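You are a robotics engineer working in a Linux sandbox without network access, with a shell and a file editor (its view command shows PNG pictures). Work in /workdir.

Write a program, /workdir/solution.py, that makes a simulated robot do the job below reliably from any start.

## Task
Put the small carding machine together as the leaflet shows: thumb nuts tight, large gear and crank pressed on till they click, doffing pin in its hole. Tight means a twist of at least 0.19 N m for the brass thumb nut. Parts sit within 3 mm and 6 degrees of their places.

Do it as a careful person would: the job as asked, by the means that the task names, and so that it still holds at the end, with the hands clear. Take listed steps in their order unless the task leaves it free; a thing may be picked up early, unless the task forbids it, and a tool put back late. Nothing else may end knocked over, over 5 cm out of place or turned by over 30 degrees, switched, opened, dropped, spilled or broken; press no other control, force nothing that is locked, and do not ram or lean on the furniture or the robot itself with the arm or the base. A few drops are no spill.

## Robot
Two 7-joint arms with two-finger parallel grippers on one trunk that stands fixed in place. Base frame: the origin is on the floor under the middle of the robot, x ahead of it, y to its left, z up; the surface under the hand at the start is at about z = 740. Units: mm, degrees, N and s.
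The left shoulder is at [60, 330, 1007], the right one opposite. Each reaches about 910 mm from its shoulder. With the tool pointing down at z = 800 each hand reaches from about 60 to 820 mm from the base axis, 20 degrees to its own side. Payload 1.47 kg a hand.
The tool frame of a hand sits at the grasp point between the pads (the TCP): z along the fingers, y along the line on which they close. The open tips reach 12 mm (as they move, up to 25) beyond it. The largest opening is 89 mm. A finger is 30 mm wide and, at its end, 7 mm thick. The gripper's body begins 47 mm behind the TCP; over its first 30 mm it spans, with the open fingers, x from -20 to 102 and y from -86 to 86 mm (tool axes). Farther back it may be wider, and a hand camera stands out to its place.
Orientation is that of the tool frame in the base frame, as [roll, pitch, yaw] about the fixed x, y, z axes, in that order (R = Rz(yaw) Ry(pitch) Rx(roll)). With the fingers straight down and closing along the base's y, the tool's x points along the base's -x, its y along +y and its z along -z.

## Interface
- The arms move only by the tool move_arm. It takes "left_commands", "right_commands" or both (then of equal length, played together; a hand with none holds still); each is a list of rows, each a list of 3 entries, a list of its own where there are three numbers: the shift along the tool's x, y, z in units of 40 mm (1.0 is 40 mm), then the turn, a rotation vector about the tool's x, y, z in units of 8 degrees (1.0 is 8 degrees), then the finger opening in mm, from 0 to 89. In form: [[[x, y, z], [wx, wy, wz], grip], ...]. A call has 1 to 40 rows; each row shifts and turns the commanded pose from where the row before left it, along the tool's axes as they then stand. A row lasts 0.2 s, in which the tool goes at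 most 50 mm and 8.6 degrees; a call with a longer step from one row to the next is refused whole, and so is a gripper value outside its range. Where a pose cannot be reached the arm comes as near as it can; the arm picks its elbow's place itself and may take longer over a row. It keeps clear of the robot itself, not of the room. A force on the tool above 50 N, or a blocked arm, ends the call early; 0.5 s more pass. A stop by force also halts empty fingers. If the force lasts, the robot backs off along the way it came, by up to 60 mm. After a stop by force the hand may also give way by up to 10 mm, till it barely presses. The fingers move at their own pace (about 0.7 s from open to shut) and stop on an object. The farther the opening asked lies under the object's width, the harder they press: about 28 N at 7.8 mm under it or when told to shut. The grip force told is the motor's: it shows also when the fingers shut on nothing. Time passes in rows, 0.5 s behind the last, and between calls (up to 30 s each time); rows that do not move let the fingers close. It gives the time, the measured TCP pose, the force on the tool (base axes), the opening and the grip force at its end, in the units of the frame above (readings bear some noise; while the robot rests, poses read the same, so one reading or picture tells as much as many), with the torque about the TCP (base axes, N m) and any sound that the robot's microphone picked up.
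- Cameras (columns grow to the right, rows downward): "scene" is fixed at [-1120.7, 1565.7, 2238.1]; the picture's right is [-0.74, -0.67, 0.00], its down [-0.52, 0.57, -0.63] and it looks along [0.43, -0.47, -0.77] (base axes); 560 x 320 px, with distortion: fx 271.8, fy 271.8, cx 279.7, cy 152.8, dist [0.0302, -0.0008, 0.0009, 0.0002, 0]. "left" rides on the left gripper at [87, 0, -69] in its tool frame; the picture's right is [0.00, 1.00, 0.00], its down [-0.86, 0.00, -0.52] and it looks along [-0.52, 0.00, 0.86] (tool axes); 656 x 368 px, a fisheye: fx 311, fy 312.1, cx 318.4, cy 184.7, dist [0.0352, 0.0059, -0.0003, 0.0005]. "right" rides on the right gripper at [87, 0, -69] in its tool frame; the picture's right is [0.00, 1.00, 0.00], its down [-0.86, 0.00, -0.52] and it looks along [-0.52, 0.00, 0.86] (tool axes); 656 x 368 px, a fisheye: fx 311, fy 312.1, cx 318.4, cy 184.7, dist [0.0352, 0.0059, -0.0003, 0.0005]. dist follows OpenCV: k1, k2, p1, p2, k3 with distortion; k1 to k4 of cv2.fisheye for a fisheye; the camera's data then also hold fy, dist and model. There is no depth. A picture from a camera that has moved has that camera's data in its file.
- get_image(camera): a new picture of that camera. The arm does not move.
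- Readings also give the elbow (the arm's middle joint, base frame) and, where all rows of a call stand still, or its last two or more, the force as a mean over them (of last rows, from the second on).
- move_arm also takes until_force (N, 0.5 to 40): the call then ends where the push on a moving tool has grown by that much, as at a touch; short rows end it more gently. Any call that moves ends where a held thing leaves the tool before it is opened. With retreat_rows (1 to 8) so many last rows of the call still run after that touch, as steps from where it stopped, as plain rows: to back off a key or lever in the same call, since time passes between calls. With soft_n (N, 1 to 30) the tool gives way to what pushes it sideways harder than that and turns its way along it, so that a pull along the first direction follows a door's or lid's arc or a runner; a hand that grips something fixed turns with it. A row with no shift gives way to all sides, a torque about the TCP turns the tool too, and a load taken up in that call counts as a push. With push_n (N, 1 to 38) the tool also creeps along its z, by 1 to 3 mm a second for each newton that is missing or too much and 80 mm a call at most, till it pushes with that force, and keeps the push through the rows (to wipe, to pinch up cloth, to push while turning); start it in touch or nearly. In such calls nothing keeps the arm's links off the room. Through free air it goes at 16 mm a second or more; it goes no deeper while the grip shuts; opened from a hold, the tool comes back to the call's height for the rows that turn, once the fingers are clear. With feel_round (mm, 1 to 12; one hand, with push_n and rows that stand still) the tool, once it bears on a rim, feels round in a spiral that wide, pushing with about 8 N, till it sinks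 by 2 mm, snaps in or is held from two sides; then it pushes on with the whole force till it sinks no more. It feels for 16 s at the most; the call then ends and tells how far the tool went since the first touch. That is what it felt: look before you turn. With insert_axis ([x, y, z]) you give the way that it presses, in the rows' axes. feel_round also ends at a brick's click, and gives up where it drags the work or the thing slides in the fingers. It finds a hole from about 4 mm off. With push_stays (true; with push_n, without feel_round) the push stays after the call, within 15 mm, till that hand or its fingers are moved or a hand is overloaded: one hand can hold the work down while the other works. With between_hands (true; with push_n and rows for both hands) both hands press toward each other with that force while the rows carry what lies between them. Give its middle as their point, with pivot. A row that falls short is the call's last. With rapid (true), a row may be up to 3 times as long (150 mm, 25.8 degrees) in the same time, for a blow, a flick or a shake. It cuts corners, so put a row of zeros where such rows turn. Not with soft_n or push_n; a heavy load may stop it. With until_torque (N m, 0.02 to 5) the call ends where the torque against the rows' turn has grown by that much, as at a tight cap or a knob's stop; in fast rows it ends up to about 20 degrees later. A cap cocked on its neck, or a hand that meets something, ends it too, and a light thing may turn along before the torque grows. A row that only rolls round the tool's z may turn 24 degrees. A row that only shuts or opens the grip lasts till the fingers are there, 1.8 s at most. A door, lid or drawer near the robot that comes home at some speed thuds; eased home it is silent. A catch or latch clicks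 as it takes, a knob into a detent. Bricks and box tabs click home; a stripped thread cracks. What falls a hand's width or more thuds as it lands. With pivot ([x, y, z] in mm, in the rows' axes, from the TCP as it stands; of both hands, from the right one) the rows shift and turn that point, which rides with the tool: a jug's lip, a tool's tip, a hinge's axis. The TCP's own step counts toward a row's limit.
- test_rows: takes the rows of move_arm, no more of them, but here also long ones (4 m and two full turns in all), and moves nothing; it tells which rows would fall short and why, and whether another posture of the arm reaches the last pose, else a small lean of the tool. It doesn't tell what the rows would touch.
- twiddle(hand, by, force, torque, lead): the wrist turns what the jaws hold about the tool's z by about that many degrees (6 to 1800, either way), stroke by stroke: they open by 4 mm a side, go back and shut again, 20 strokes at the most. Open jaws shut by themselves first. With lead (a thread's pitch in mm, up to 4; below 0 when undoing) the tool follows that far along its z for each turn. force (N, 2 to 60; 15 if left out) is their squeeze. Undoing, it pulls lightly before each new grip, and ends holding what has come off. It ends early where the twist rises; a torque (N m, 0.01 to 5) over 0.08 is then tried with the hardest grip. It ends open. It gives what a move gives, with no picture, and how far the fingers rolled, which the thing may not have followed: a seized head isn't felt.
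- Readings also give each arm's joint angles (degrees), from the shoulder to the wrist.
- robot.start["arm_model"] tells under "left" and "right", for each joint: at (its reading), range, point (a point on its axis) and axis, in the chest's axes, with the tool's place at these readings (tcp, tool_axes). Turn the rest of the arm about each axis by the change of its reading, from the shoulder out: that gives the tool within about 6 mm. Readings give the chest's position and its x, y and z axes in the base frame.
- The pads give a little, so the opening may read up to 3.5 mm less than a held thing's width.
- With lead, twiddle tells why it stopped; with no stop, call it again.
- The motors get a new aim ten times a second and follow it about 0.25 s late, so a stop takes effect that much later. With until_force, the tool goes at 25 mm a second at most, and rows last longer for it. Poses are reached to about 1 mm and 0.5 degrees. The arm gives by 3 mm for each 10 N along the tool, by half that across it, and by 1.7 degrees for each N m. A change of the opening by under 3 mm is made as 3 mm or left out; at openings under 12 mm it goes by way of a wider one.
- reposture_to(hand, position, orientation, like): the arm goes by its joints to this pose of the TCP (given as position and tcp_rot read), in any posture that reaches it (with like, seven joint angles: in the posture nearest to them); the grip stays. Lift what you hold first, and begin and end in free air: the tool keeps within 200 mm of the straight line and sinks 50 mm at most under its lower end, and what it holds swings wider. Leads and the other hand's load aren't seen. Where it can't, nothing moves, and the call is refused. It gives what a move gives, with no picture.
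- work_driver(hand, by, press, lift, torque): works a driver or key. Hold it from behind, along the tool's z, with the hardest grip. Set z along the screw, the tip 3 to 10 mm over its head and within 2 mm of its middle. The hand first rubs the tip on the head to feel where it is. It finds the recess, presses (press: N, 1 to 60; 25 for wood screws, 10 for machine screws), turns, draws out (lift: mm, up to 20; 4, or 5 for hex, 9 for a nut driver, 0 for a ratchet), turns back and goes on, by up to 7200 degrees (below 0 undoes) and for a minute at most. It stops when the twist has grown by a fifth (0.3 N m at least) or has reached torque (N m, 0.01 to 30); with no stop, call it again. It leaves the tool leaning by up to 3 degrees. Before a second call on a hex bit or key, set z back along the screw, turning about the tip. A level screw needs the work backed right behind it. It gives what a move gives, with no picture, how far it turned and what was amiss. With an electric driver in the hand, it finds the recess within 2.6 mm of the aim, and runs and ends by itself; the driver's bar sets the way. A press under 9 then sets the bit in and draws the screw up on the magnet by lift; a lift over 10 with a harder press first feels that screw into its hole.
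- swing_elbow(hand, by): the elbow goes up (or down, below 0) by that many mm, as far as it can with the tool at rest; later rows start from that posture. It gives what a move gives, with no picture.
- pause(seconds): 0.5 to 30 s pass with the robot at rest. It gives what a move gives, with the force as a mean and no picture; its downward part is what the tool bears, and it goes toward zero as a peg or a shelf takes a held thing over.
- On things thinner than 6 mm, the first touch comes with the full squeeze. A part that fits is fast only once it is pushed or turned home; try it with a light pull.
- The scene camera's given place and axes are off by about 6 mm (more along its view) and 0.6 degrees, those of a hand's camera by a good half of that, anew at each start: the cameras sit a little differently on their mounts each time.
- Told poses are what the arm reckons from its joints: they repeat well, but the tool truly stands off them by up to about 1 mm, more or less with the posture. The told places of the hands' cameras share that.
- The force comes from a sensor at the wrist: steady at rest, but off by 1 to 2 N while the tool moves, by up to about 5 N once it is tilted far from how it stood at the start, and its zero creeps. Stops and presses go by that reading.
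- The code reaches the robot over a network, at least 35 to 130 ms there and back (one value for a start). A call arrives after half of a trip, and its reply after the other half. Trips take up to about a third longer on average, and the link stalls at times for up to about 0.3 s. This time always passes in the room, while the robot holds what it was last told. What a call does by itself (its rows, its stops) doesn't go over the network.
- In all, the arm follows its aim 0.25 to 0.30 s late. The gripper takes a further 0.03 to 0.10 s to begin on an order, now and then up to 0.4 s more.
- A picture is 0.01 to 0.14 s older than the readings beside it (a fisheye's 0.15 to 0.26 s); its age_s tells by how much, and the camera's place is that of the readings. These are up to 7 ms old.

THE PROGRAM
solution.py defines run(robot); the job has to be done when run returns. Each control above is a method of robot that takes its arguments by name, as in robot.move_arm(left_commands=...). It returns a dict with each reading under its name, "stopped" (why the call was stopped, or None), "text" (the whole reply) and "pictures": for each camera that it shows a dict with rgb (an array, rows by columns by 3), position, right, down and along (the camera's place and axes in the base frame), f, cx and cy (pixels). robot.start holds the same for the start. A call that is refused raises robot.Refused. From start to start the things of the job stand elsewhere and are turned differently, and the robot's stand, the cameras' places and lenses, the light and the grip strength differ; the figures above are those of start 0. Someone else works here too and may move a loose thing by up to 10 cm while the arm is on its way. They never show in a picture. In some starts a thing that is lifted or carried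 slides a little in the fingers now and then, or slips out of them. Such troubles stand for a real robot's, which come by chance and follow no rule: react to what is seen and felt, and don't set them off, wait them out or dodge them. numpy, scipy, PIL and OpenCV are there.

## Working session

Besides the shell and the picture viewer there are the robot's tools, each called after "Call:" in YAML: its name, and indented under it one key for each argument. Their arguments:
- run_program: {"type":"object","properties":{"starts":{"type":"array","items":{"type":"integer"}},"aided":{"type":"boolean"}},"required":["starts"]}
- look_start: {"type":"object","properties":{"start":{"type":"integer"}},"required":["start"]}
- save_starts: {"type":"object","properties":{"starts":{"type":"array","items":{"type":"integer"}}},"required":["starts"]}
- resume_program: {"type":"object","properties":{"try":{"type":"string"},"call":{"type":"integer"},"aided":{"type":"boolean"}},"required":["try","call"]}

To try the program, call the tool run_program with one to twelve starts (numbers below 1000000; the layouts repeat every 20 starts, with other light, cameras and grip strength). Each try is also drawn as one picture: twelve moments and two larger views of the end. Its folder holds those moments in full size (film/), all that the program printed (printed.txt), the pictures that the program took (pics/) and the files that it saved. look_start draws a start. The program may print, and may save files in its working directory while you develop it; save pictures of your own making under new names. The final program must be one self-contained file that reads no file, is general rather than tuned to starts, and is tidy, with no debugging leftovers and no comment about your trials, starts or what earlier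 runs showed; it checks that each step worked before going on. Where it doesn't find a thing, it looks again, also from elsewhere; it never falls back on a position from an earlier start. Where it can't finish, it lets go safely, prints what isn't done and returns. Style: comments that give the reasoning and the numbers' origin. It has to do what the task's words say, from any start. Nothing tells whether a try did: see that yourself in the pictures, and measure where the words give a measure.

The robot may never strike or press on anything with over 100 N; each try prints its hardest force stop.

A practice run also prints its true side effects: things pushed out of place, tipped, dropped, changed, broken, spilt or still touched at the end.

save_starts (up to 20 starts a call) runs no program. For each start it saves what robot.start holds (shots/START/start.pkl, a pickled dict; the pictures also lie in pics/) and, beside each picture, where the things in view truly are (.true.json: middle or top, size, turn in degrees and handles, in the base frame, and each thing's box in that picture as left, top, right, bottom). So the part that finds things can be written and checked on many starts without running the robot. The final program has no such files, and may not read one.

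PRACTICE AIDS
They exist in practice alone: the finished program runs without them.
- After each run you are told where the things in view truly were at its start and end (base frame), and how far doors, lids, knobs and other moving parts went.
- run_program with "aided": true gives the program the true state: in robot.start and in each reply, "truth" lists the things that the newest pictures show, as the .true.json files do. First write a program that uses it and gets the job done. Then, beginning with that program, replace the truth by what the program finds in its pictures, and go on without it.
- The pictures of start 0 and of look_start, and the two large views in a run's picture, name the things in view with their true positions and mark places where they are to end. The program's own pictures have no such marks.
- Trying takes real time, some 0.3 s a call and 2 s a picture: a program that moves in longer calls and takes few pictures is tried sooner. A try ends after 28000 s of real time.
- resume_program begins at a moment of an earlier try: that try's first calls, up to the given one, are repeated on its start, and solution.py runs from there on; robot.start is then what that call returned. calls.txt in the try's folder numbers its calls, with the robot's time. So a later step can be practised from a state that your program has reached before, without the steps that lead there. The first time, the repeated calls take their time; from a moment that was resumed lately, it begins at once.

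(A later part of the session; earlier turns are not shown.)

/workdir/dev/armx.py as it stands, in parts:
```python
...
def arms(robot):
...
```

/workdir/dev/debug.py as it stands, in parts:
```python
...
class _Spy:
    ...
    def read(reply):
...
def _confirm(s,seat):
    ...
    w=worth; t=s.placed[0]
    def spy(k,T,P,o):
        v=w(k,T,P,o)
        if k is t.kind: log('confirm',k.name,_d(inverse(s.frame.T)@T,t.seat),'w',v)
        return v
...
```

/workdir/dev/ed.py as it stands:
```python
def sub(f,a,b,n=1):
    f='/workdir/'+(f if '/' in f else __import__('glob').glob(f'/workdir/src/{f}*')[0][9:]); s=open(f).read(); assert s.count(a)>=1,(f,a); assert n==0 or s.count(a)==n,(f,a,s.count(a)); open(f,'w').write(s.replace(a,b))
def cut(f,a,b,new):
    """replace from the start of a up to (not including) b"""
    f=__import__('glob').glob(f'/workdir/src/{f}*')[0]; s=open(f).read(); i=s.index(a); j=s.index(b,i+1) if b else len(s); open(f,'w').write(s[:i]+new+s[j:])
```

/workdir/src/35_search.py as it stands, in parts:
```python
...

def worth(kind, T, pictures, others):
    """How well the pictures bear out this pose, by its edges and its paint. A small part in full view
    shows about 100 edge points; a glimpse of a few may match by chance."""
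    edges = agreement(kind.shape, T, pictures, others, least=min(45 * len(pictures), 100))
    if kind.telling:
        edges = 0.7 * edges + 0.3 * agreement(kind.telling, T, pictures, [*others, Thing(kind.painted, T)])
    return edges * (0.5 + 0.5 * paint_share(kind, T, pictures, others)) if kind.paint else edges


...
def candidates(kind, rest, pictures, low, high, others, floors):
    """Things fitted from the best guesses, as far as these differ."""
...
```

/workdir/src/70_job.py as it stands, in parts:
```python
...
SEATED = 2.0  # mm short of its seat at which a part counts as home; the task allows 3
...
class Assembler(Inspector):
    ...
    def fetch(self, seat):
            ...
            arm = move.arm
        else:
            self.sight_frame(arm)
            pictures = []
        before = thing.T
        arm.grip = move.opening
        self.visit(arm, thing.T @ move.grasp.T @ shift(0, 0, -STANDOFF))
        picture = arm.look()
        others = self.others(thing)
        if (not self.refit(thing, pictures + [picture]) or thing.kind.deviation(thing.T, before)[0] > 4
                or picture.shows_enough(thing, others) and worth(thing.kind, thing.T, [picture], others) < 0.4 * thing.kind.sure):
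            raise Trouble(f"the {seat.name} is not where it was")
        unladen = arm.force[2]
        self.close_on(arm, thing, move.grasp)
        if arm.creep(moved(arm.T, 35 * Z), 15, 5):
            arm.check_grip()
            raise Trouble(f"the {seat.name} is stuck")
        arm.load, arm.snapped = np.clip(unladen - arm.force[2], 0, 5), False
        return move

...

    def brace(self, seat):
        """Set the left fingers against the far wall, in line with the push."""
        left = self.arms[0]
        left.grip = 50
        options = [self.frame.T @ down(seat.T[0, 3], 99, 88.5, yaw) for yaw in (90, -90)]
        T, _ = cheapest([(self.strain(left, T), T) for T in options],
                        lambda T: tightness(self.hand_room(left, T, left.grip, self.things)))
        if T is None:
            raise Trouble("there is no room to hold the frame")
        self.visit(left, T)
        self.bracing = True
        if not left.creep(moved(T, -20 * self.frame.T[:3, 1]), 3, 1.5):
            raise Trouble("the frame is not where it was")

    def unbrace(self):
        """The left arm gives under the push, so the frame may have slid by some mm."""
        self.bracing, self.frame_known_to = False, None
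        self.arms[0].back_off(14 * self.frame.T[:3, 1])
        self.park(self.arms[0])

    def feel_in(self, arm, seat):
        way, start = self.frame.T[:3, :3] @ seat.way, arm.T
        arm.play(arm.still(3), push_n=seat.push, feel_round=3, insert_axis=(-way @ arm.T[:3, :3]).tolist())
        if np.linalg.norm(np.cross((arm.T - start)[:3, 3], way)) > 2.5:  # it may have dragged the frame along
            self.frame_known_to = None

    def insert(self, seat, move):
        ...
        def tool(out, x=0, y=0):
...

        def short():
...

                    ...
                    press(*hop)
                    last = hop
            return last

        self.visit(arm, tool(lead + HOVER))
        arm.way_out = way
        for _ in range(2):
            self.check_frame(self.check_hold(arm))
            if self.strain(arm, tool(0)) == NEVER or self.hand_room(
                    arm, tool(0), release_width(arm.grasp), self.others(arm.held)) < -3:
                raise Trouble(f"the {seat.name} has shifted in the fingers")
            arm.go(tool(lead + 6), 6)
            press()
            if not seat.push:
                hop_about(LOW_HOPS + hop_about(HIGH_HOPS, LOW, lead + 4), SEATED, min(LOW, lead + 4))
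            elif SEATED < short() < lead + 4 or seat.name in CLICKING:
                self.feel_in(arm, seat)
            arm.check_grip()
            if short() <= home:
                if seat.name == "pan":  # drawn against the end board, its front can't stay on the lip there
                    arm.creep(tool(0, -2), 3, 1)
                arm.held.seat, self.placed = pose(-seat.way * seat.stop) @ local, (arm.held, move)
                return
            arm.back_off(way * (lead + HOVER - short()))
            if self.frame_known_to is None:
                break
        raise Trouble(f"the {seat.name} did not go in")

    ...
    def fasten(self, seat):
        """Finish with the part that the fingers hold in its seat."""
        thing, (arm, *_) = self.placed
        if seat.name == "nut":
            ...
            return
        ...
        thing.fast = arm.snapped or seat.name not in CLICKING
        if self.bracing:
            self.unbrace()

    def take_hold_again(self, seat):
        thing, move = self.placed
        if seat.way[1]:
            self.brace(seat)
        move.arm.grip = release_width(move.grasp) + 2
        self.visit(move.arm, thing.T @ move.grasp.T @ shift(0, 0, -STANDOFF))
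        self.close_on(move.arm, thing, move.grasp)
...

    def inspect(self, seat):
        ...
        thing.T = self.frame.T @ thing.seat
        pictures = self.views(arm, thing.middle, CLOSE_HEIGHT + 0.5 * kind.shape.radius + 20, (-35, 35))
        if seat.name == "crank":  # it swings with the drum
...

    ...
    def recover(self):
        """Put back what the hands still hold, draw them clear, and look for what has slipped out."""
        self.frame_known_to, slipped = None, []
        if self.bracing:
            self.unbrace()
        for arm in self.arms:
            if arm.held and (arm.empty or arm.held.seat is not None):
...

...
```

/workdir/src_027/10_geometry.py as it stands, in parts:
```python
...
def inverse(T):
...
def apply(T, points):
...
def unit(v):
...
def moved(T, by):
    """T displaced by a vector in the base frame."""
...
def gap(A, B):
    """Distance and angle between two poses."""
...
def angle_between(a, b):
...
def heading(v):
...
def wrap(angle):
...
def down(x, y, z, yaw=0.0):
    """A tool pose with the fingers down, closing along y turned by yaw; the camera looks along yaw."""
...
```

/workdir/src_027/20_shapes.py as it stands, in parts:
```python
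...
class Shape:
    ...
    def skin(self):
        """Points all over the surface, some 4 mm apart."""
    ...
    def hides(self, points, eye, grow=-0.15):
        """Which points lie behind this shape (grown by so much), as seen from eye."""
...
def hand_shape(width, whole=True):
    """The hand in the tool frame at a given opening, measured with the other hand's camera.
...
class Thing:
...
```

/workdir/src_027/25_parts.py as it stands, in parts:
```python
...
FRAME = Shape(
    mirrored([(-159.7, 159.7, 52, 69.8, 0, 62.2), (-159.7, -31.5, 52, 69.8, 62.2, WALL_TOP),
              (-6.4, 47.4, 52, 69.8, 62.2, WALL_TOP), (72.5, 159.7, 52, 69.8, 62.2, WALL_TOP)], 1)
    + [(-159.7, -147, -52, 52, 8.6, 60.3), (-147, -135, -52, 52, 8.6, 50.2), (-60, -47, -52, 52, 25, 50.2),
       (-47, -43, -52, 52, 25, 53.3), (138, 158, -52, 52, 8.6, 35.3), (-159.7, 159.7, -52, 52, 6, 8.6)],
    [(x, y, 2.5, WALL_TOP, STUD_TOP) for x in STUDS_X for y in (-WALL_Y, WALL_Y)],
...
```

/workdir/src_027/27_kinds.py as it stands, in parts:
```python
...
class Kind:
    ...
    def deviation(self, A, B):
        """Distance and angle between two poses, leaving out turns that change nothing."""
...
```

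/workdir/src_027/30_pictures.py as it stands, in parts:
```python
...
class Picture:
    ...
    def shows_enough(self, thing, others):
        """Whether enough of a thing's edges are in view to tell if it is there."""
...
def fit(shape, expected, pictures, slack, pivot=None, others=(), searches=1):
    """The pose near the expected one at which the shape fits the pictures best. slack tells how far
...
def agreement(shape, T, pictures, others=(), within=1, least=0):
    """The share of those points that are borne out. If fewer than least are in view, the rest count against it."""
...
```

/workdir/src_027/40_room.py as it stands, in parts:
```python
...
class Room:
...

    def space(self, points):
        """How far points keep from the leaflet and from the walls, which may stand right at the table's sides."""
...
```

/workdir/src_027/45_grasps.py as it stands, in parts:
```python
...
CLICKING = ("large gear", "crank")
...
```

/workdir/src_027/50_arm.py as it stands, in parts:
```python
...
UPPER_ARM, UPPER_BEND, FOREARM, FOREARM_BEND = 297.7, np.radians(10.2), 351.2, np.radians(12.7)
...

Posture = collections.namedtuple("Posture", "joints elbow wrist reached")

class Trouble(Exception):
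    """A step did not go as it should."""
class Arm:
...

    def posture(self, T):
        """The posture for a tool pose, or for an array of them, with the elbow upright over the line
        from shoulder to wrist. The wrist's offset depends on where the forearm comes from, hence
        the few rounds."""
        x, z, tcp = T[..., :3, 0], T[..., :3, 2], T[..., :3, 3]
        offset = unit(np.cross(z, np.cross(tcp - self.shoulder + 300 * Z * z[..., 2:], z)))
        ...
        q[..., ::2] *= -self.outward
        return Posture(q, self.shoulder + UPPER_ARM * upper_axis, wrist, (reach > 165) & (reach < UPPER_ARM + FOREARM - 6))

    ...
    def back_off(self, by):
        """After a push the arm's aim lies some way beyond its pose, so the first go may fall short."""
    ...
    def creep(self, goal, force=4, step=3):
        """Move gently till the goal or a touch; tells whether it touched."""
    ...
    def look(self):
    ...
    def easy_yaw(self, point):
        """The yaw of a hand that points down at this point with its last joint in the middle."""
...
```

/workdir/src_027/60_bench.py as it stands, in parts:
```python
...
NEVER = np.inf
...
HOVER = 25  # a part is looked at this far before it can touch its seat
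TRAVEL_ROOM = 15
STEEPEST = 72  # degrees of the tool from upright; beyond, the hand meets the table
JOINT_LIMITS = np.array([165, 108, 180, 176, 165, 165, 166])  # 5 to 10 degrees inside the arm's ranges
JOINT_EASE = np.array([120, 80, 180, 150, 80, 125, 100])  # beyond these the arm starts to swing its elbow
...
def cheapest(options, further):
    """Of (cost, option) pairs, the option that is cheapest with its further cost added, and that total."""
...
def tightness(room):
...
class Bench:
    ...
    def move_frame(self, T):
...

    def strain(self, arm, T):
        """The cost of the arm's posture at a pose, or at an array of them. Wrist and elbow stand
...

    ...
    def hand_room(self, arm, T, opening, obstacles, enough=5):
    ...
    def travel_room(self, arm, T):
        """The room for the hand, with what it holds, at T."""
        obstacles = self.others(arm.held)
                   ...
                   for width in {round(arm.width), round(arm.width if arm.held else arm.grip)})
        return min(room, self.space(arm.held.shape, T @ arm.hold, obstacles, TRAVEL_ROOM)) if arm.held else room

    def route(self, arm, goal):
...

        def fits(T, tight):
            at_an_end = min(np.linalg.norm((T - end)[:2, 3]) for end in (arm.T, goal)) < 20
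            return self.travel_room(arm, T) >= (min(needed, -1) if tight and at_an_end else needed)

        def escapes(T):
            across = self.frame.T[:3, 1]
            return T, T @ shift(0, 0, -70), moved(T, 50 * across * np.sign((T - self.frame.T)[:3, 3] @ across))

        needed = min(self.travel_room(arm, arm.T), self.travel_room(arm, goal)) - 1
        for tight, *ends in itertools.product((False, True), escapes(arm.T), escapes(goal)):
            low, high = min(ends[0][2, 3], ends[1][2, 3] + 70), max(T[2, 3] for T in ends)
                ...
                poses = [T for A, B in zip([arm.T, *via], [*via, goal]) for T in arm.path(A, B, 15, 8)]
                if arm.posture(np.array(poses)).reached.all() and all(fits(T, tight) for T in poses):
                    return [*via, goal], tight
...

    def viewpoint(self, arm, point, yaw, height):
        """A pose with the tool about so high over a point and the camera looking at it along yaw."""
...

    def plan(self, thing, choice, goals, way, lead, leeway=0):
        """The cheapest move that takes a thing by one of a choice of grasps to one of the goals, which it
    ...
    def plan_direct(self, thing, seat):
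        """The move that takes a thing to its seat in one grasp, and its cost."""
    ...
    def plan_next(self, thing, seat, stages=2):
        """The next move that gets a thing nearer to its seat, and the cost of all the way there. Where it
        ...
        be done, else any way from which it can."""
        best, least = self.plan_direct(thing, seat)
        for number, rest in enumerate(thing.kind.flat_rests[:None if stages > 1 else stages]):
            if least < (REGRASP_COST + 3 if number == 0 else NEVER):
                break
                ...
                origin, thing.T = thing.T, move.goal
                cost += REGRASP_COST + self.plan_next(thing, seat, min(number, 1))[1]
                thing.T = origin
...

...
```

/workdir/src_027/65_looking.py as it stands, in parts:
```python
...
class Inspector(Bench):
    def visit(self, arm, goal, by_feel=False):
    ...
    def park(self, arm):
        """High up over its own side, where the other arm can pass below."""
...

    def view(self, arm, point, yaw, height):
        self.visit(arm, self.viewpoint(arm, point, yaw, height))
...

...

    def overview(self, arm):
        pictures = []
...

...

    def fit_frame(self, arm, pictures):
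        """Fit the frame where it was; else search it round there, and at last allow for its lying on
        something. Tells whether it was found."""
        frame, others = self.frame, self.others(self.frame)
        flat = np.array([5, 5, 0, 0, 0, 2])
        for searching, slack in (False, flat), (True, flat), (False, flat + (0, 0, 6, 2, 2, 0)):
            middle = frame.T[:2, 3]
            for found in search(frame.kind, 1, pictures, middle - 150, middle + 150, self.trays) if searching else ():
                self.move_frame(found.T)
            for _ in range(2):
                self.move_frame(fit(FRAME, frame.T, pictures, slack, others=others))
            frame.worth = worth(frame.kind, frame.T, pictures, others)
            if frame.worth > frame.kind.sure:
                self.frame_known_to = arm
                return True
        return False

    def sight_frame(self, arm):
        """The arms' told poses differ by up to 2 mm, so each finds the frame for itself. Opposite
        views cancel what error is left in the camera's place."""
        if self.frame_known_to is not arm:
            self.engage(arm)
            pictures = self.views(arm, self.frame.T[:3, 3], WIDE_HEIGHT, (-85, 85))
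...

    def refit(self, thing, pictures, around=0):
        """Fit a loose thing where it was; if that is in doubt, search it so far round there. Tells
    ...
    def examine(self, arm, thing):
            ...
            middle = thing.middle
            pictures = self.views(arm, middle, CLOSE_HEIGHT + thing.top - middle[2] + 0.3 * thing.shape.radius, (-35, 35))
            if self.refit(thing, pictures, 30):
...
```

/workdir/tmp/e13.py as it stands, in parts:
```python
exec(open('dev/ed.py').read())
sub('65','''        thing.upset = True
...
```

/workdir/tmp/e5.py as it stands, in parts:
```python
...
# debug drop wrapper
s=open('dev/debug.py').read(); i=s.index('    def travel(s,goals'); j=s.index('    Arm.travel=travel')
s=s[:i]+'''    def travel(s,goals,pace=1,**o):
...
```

```bash
cd /workdir && cat > tmp/e14.py <<'EOF'
exec(open('dev/ed.py').read())
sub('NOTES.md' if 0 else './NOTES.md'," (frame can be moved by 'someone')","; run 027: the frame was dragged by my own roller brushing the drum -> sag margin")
# 2 pre-grasp check
sub('35','''def worth(kind, T, pictures, others):
    """How well the pictures bear out this pose, by its edges and its paint. A small part in full view
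    shows about 100 edge points; a glimpse of a few may match by chance."""
    edges = agreement(kind.shape, T, pictures, others, least=min(45 * len(pictures), 100))
    if kind.telling:
        edges = 0.7 * edges + 0.3 * agreement(kind.telling, T, pictures, [*others, Thing(kind.painted, T)])
''','''def worth(kind, T, pictures, others, within=1):
    """How well the pictures bear out this pose, by its edges and its paint. A small part in full view
    shows about 100 edge points; a glimpse of a few may match by chance."""
    edges = agreement(kind.shape, T, pictures, others, within, least=min(45 * len(pictures), 100))
    if kind.telling:
        edges = 0.7 * edges + 0.3 * agreement(kind.telling, T, pictures, [*others, Thing(kind.painted, T)], within)
''')
sub('70','''        others = self.others(thing)
        if (not self.refit(thing, pictures + [picture]) or thing.kind.deviation(thing.T, before)[0] > 4
                or picture.shows_enough(thing, others) and worth(thing.kind, thing.T, [picture], others) < 0.4 * thing.kind.sure):
''','''        others = self.others(thing)
        # From this close a mm makes 2.5 pixels; a part that is gone leaves a worth of about 0.15.
        if (not self.refit(thing, pictures + [picture]) or thing.kind.deviation(thing.T, before)[0] > 4
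                or picture.shows_enough(thing, others) and worth(thing.kind, thing.T, [picture], others, 2.5) < 0.25):
''')
sub('dev/debug.py','    def spy(k,T,P,o):','    def spy(k,T,P,o,*_):')
# 1 travel
sub('60','''        """The room for the hand, with what it holds, at T."""''','''        """The room for the hand, with what it holds, at T. A held thing may sag, and the hand nods on its way."""''')
sub('60','''        return min(room, self.space(arm.held.shape, T @ arm.hold, obstacles, TRAVEL_ROOM)) if arm.held else room
''','''        if not arm.held:
            return room
        sag = SAG * np.linalg.norm(apply(arm.hold, arm.held.shape.corners), axis=1).max()
        return min(room, self.space(arm.held.shape, T @ arm.hold, obstacles, TRAVEL_ROOM + sag) - sag)
''')
sub('60','TRAVEL_ROOM = 15\n','TRAVEL_ROOM = 15\nSAG = 0.13  # of a held thing\'s length: 5 degrees, and the teeth of drum and roller, which their shapes leave out\n')
cut('60','        def fits(T, tight):','        def escapes(','''        def fits(T, tight):
            """Away from its ends, a free way gains its full room."""
            away = [np.linalg.norm((T - end)[:2, 3]) + gap(T, end)[1] for end in (arm.T, goal)]
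            needed = min(*rooms, -1 if min(away) < 20 else NEVER) if tight else (rooms + 0.2 * np.array(away)).min()
            return self.travel_room(arm, T) >= min(needed, TRAVEL_ROOM - 1)

''')
sub('60','''        needed = min(self.travel_room(arm, arm.T), self.travel_room(arm, goal)) - 1
''','''        rooms = np.array([self.travel_room(arm, T) - 1.5 for T in (arm.T, goal)])
''')
sub('60','''                if arm.posture(np.array(poses)).reached.all() and all(''','''                if self.reaches(arm, np.array(poses), 1 + tight).all() and all(''')
# 5 reach
cut('60','    def strain(self, arm, T):','    def space(','''    def reaches(self, arm, T, lax=0):
        """Whether the arm can take a pose, or each of an array of them. Plans keep well inside its limits, so
        that the moves can be lax about them. Wrist and elbow stand out by about 60 and 120 mm. With the wrist
        nearly straight, or turned far, the arm may flip it over."""
        joints, elbow, wrist, reach = arm.posture(T)
        limits = JOINT_LIMITS + np.array([(0,) * 7, (3, 5, 0, 2, 25, 5, 6), (NEVER,) * 7])[lax]
        return ((reach > 165) & (reach < UPPER_ARM + FOREARM - (3 if lax else 7))
                & (np.abs(joints) < limits).all(-1) & (joints[..., 5] > (16, 11, 0)[lax])
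                & ((self.room.space(wrist) > 70) & (elbow[..., 1] > self.room.low[1] + 145) | bool(lax)))

    def strain(self, arm, T):
        """The cost of the arm's posture at a pose, or at an array of them."""
        joints, _, _, reach = arm.posture(T)
        across = np.maximum(-arm.outward * T[..., 1, 3] - 80, 0)  # into the other arm's half of the table
        cost = np.maximum(np.abs(joints) - JOINT_EASE, 0).sum(-1) + np.maximum(reach - 600, 0) + across
        return np.where(self.reaches(arm, T), cost / 20, NEVER)

''')
sub('60','[165, 108, 180, 176, 165, 165, 166])  # 5 to 10 degrees inside the arm\'s ranges','[165, 108, 180, 176, 115, 165, 166])  # at least 5 degrees inside the arm\'s ranges')
sub('50','"joints elbow wrist reached"','"joints elbow wrist reach"')
sub('50',', wrist, (reach > 165) & (reach < UPPER_ARM + FOREARM - 6))',', wrist, reach)')
sub('70','if self.strain(arm, tool(0)) == NEVER or self.hand_room(','if not self.reaches(arm, tool(0), 1) or self.hand_room(')
sub('50','''    def posture(self, T):
        """The posture for a tool pose, or for an array of them, with the elbow upright over the line
        from shoulder to wrist. The wrist's offset depends on where the forearm comes from, hence
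        the few rounds."""
''','''    def posture(self, T):
        """The posture for a tool pose, or for an array of them, with the elbow upright over the line
        from shoulder to wrist. The wrist's offset depends on where the forearm comes from, hence
        the few rounds."""
''')
# avoid working the posture out twice
sub('60','''    def reaches(self, arm, T, lax=0):
        """Whether the arm can take a pose, or each of an array of them.''','''    def allows(self, posture, lax=0):
        """Whether an arm can take a posture, or each of an array of them.''')
sub('60','        joints, elbow, wrist, reach = arm.posture(T)\n        limits','        joints, elbow, wrist, reach = posture\n        limits')
sub('60','        joints, _, _, reach = arm.posture(T)\n','        joints, _, _, reach = posture = arm.posture(T)\n')
sub('60','self.reaches(arm, T), cost','self.allows(posture), cost')
sub('60','self.reaches(arm, np.array(poses), 1 + tight)','self.allows(arm.posture(np.array(poses)), 1 + tight)')
sub('70','self.reaches(arm, tool(0), 1)','self.allows(arm.posture(tool(0)), 1)')
# 6 viewpoints
cut('60','    def viewpoint(','    def plan(','''    def viewpoint(self, arm, point, yaw, height, thing=None, eyes=()):
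        """A pose with the tool about so high over a point and the camera looking at it along yaw. If a thing
        is to be seen there, it should be in view, and from another side than from the eyes so far."""
        def blindness(T):
            if thing is None:
                return 0
            camera = T @ arm.mount
            points = apply(thing.T, thing.shape.skin[::1 + len(thing.shape.skin) // 30])
            x, y, z = apply(inverse(camera), points).T
            seen = (np.abs(x) < z) & (np.abs(y) < 0.55 * z)
            for other in Thing(hand_shape(round(arm.grip), whole=False), T), *self.others(thing, *self.trays):
                seen &= ~other.shape.hides(apply(inverse(other.T), points), apply(inverse(other.T), camera[:3, 3]))
            return 12 * (1 - seen.mean()) + sum(max(80 - np.linalg.norm(camera[:3, 3] - eye), 0) / 8 for eye in eyes)

        inward = unit((arm.shoulder - point) * (1, 1, 0))
        options = [(up / 40 + abs(back) / 30 + abs(turned) / 15, down(*point + back * inward + Z * (height + up), yaw + turned))
                   for up in (0, 30, 60, 100, 150) for back in (0, 40, 80, 130, 200, -40, -80)
                   for turned in (0, -20, 20, -45, 45, -70, 70, -100, 100)]
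        T, _ = cheapest(options, lambda T: self.strain(arm, T) + (blindness(T) if self.travel_room(arm, T) >= TRAVEL_ROOM else NEVER))
        if T is None:
            raise Trouble(f"the {arm.side} arm finds no place to look from")
        return T

''')
cut('65','    def view(self','    def overview(','''    def view(self, arm, *where):
        self.visit(arm, self.viewpoint(arm, *where))
        return arm.look()

    def views(self, arm, point, height, turns, thing=None):
        """Pictures of a point, with the hand turned by so much from its easiest yaw; the nearest first."""
        easy, pictures = arm.easy_yaw(point), []
        for angle in turns[::-1 if wrap(heading(-arm.T[:3, 0]) - easy) > 0 else 1]:
            pictures.append(self.view(arm, point, easy + angle, height, thing, [picture.eye for picture in pictures]))
        return pictures

''')
sub('65','0.3 * thing.shape.radius, (-35, 35))','0.3 * thing.shape.radius, (-35, 35), thing)')
sub('70','0.5 * kind.shape.radius + 20, (-35, 35))','0.5 * kind.shape.radius + 20, (-35, 35), thing)')
# 3 frame
cut('65','    def fit_frame(','    def sight_frame(','''    def fit_frame(self, arm, pictures):
        """Fit the frame where it was; else search it round there, and at last allow for its lying on
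        something. What is built in hides part of it, and so tells its two ends apart. Tells whether it was found."""
        def fit_from(T, slack):
            self.move_frame(T)
            for _ in range(2):
                self.move_frame(fit(FRAME, frame.T, pictures, np.array(slack), others=others))
            return worth(frame.kind, frame.T, pictures, others), frame.T

        frame, others, before, flat = self.frame, self.others(self.frame), self.frame.T, (5, 5, 0, 0, 0, 2)
        best = fit_from(before, flat)
        guessed = candidates(frame.kind, np.eye(4), pictures, before[:2, 3] - 150, before[:2, 3] + 150, self.trays, [0])
        for _ in range(30):
            if best[0] < frame.kind.sure + 0.04 and (guess := next(guessed, None)):
                best = max(best, fit_from(guess.T, flat), key=lambda pair: pair[0])
        frame.worth, T = best if best[0] > frame.kind.sure else fit_from(best[1], (5, 5, 6, 2, 2, 2))
        found = frame.worth > frame.kind.sure
        self.move_frame(T if found else before)
        self.frame_known_to = arm if found else None
        return found

''')
# 4 brace
cut('70','    def brace(','    def unbrace(','''    def brace(self, seat):
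        """Set the left fingers against the far wall, as nearly in line with the push as there is room.
        Without any, the frame's own weight has to hold it."""
        def further(option):
            T, opening, touching = option
            return (self.strain(left, T) + tightness(self.hand_room(left, T, opening, self.things))
                    + tightness(self.hand_room(left, touching, opening, self.others(self.frame)) + 2))

        left, F = self.arms[0], self.frame.T
        option, _ = cheapest([
            (abs(aside) / 15 + (99 - y) / 4 + abs(opening - 50) / 20 + (z > 90),
             (F @ down(seat.T[0, 3] + aside, y, z, yaw), opening, F @ down(seat.T[0, 3] + aside, 85, z, yaw)))
            for aside in (0, -15, 15, -40, 40, -65, 65) for y in (99, 91) for z in (88.5, 102)
            for opening in (50, 35, 75, 15) for yaw in (90, -90)], further)
        if option:
            T, left.grip, _ = option
            self.visit(left, moved(T, 30 * Z))
            self.bracing = T
            if left.creep(T, 4, 4) or not left.creep(moved(T, -20 * F[:3, 1]), 3, 1.5):
                raise Trouble("the frame is not where it was")

''')
cut('70','    def unbrace(','    def feel_in(','''    def unbrace(self):
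        """The left arm gives under the push, so the frame may have slid by some mm."""
        left, self.frame_known_to = self.arms[0], None
        if self.bracing:
            self.bracing = False
            left.back_off(6 * self.frame.T[:3, 1])
            left.creep(moved(left.T, 60 * Z), 10, 5)
            self.park(left)

''')
sub('70','self.bracing = T\n','self.bracing = True\n')
sub('70','''        if self.bracing:
            self.unbrace()

    def take_hold''','''        if seat.way[1]:
            self.unbrace()

    def take_hold''')
sub('70','''        self.frame_known_to, slipped = None, []
        if self.bracing:
            self.unbrace()
''','''        self.unbrace()
        slipped = []
''')
# 7 feel
sub('70','''        if np.linalg.norm(np.cross((arm.T - start)[:3, 3], way)) > 2.5:  # it may have dragged the frame along
            self.frame_known_to = None
''','''        # The frame slides only under some 10 N.
        if np.linalg.norm(np.cross((arm.T - start)[:3, 3], way)) > 2.5 and seat.push >= 10:
            self.frame_known_to = None
''')
sub('70','''            elif SEATED < short() < lead + 4 or seat.name in CLICKING:
                self.feel_in(arm, seat)
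''','''            elif SEATED < short() < lead + 4 or seat.name in CLICKING:
                touched = short()
                self.feel_in(arm, seat)
                if home < short() < touched - 2 and not arm.empty:  # it has found its hole, but sticks in it
                    self.feel_in(arm, seat._replace(push=seat.push + 6))
''')
# 8 two relays
sub('60','''self.plan_next(thing, seat, min(number, 1))[1]''','''self.plan_next(thing, seat, int(stages > 1 and (number > 0 or not usual)))[1]''')
sub('60','''        best, least = self.plan_direct(thing, seat)
        for number''','''        best, least = self.plan_direct(thing, seat)
        usual = angle_between(thing.T[2, :3], thing.kind.flat_rests[0][2, :3]) < 10
        for number''')
EOF
python3 tmp/e14.py; cat tmp/p.py; grep -n "reached" src/*.py dev/debug.py
```

```text
exec(open('dev/lib.py').read())
import time,types
def bench(i,place=True):
    st=pickle.load(open(f'shots/{i}/start.pkl','rb')); b=Assembler(types.SimpleNamespace(start=st)); c=pickle.load(open(f'tmp/full{i}.pkl','rb'))
    for a in b.arms: a.T=down(300,380*a.outward,1250,180)
    b.things=[Thing(KINDS[k].shape,KINDS[k].levelled(T),KINDS[k],w) for k,T,w in c['things']]; b.frame=b.things[0]; b.trays=b.things[1:3]
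    b.room=Room.__new__(Room); b.room.__dict__.update(c['room'])
    if place: b.frame.T=b.frame_place()
    return b
if __name__=='__main__' and len(sys.argv)>1:
  for i in map(int,sys.argv[1:]):
    b=bench(i,False); out=[]; t0=time.time()
    G=b.frame_place(); out.append(f'{b.frame.T[:2,3].round()} {heading(b.frame.T[:3,0]):.0f}>{G[:2,3].round()} {heading(G[:3,0]):.0f}')
    if not np.less(gap(G,b.frame.T),(15,6)).all():
        try: b.plan_carry(G)
        except Trouble: out.append('NOCARRY')
    b.frame.T=G
    for seat in SEATS:
        plans=[(b.plan_direct(t,seat),t) for t in b.loose(seat.name)]
        (m,c),t=min(plans,key=lambda p:p[0][1])
        for k in range(3):
            t1=time.time(); m,c=b.plan_next(t,seat)
            if m and m.grasp.final: out.append(f'{seat.name[:2]}{m.arm.side[0]}{c:.0f}' if c>4.5 or k or (m.arm.side=='right')!=(seat.name[:2] in 'drrosmlacr') else '.'); break
            out.append(f'{seat.name[:2].upper()}[t{angle_between(t.T[2,:3],t.kind.rests[0][2,:3]):.0f}'+(f' {m.arm.side[0]}{c:.0f} {tilt_of(t.T@m.grasp.T):.0f}>{tilt_of(m.goal@m.grasp.put):.0f} {m.goal[0,3]:.0f},{m.goal[1,3]:.0f}' if m else ' NONE')+f' {time.time()-t1:.0f}s]')
            if not m: break
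            t.T=m.goal
        t.seat=seat.T; b.move_frame(b.frame.T)
    print(i,' '.join(out).replace('. ','.'),round(time.time()-t0),flush=True)
```

```bash
cd /workdir && ls && ls src tmp dev && wc -l src/*
```

```text
dev
pics
runs
shots
solution.py
src
src_020
src_021
src_023
src_024
src_025
src_026
src_027
start0
tmp
dev:
armx.py
ba.py
base.py
build.py
cam.py
debug.py
drop.py
e1.py
e2.py
e3.py
e4.py
e5.py
e6.py
e7.py
e8.py
ed.py
k.sh
l.sh
lib.py
par.sh
s1.py
s2.py
v.py
x.py

src:
10_geometry.py
20_shapes.py
25_parts.py
27_kinds.py
30_pictures.py
35_search.py
40_room.py
45_grasps.py
50_arm.py
60_bench.py
65_looking.py
70_job.py

tmp:
a.png
b.png
bad1.txt
c.png
c.py
c2.py
cal.pkl
cal.py
cf.py
col.pkl
col.py
cs.py
dbg.py
dev.py
df.py
drops.py
drops0.pkl
drops1.pkl
drops10.pkl
drops11.pkl
drops12.pkl
drops13.pkl
drops14.pkl
drops15.pkl
drops16.pkl
drops17.pkl
drops18.pkl
drops19.pkl
drops2.pkl
drops3.pkl
drops4.pkl
drops5.pkl
drops6.pkl
drops7.pkl
drops8.pkl
drops9.pkl
e.py
e1.py
e10.py
e11.py
e12.py
e13.py
e14.py
e2.py
e3.py
e4.py
e5.py
e6.py
e7.py
e8.py
e9.py
el.py
ev.py
f1.py
f2.py
f3.py
f4.py
f5.py
f6.py
fl.py
fm.pkl
found0.pkl
found1.pkl
found10.pkl
found11.pkl
found12.pkl
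found13.pkl
found14.pkl
found15.pkl
found16.pkl
found17.pkl
found18.pkl
found19.pkl
found2.pkl
found3.bak
found3.pkl
found4.pkl
found5.pkl
found6.pkl
found7.pkl
found8.pkl
found9.pkl
full0.pkl
full1.pkl
full10.pkl
full11.pkl
full12.pkl
full13.pkl
full14.pkl
full15.pkl
full16.pkl
full17.pkl
full18.pkl
full19.pkl
full2.pkl
full3.pkl
full4.pkl
full5.pkl
full6.pkl
full7.pkl
full8.pkl
full9.pkl
g.out
g.py
h.py
h2.py
h3.py
h4.py
hd.py
hd2.py
holds.pkl
lr.py
lr0.pkl
lr1.pkl
lr2.py
lr3.py
m.py
m0.png
m1.png
m1.txt
m14.pkl
m2.png
m3.png
m4.png
mont.py
o1
o2
p.py
p7.py
pg.py
prof
prof.py
q.py
q2.py
q3.py
q4.py
q5.py
r.py
rp.py
s14.pkl
s3.py
sl.py
sv.py
sw.py
v.py
vis.py
   117 src/10_geometry.py
   181 src/20_shapes.py
    39 src/25_parts.py
    94 src/27_kinds.py
   259 src/30_pictures.py
   164 src/35_search.py
    38 src/40_room.py
   137 src/45_grasps.py
   197 src/50_arm.py
   416 src/60_bench.py
   181 src/65_looking.py
   417 src/70_job.py
  2240 total
```

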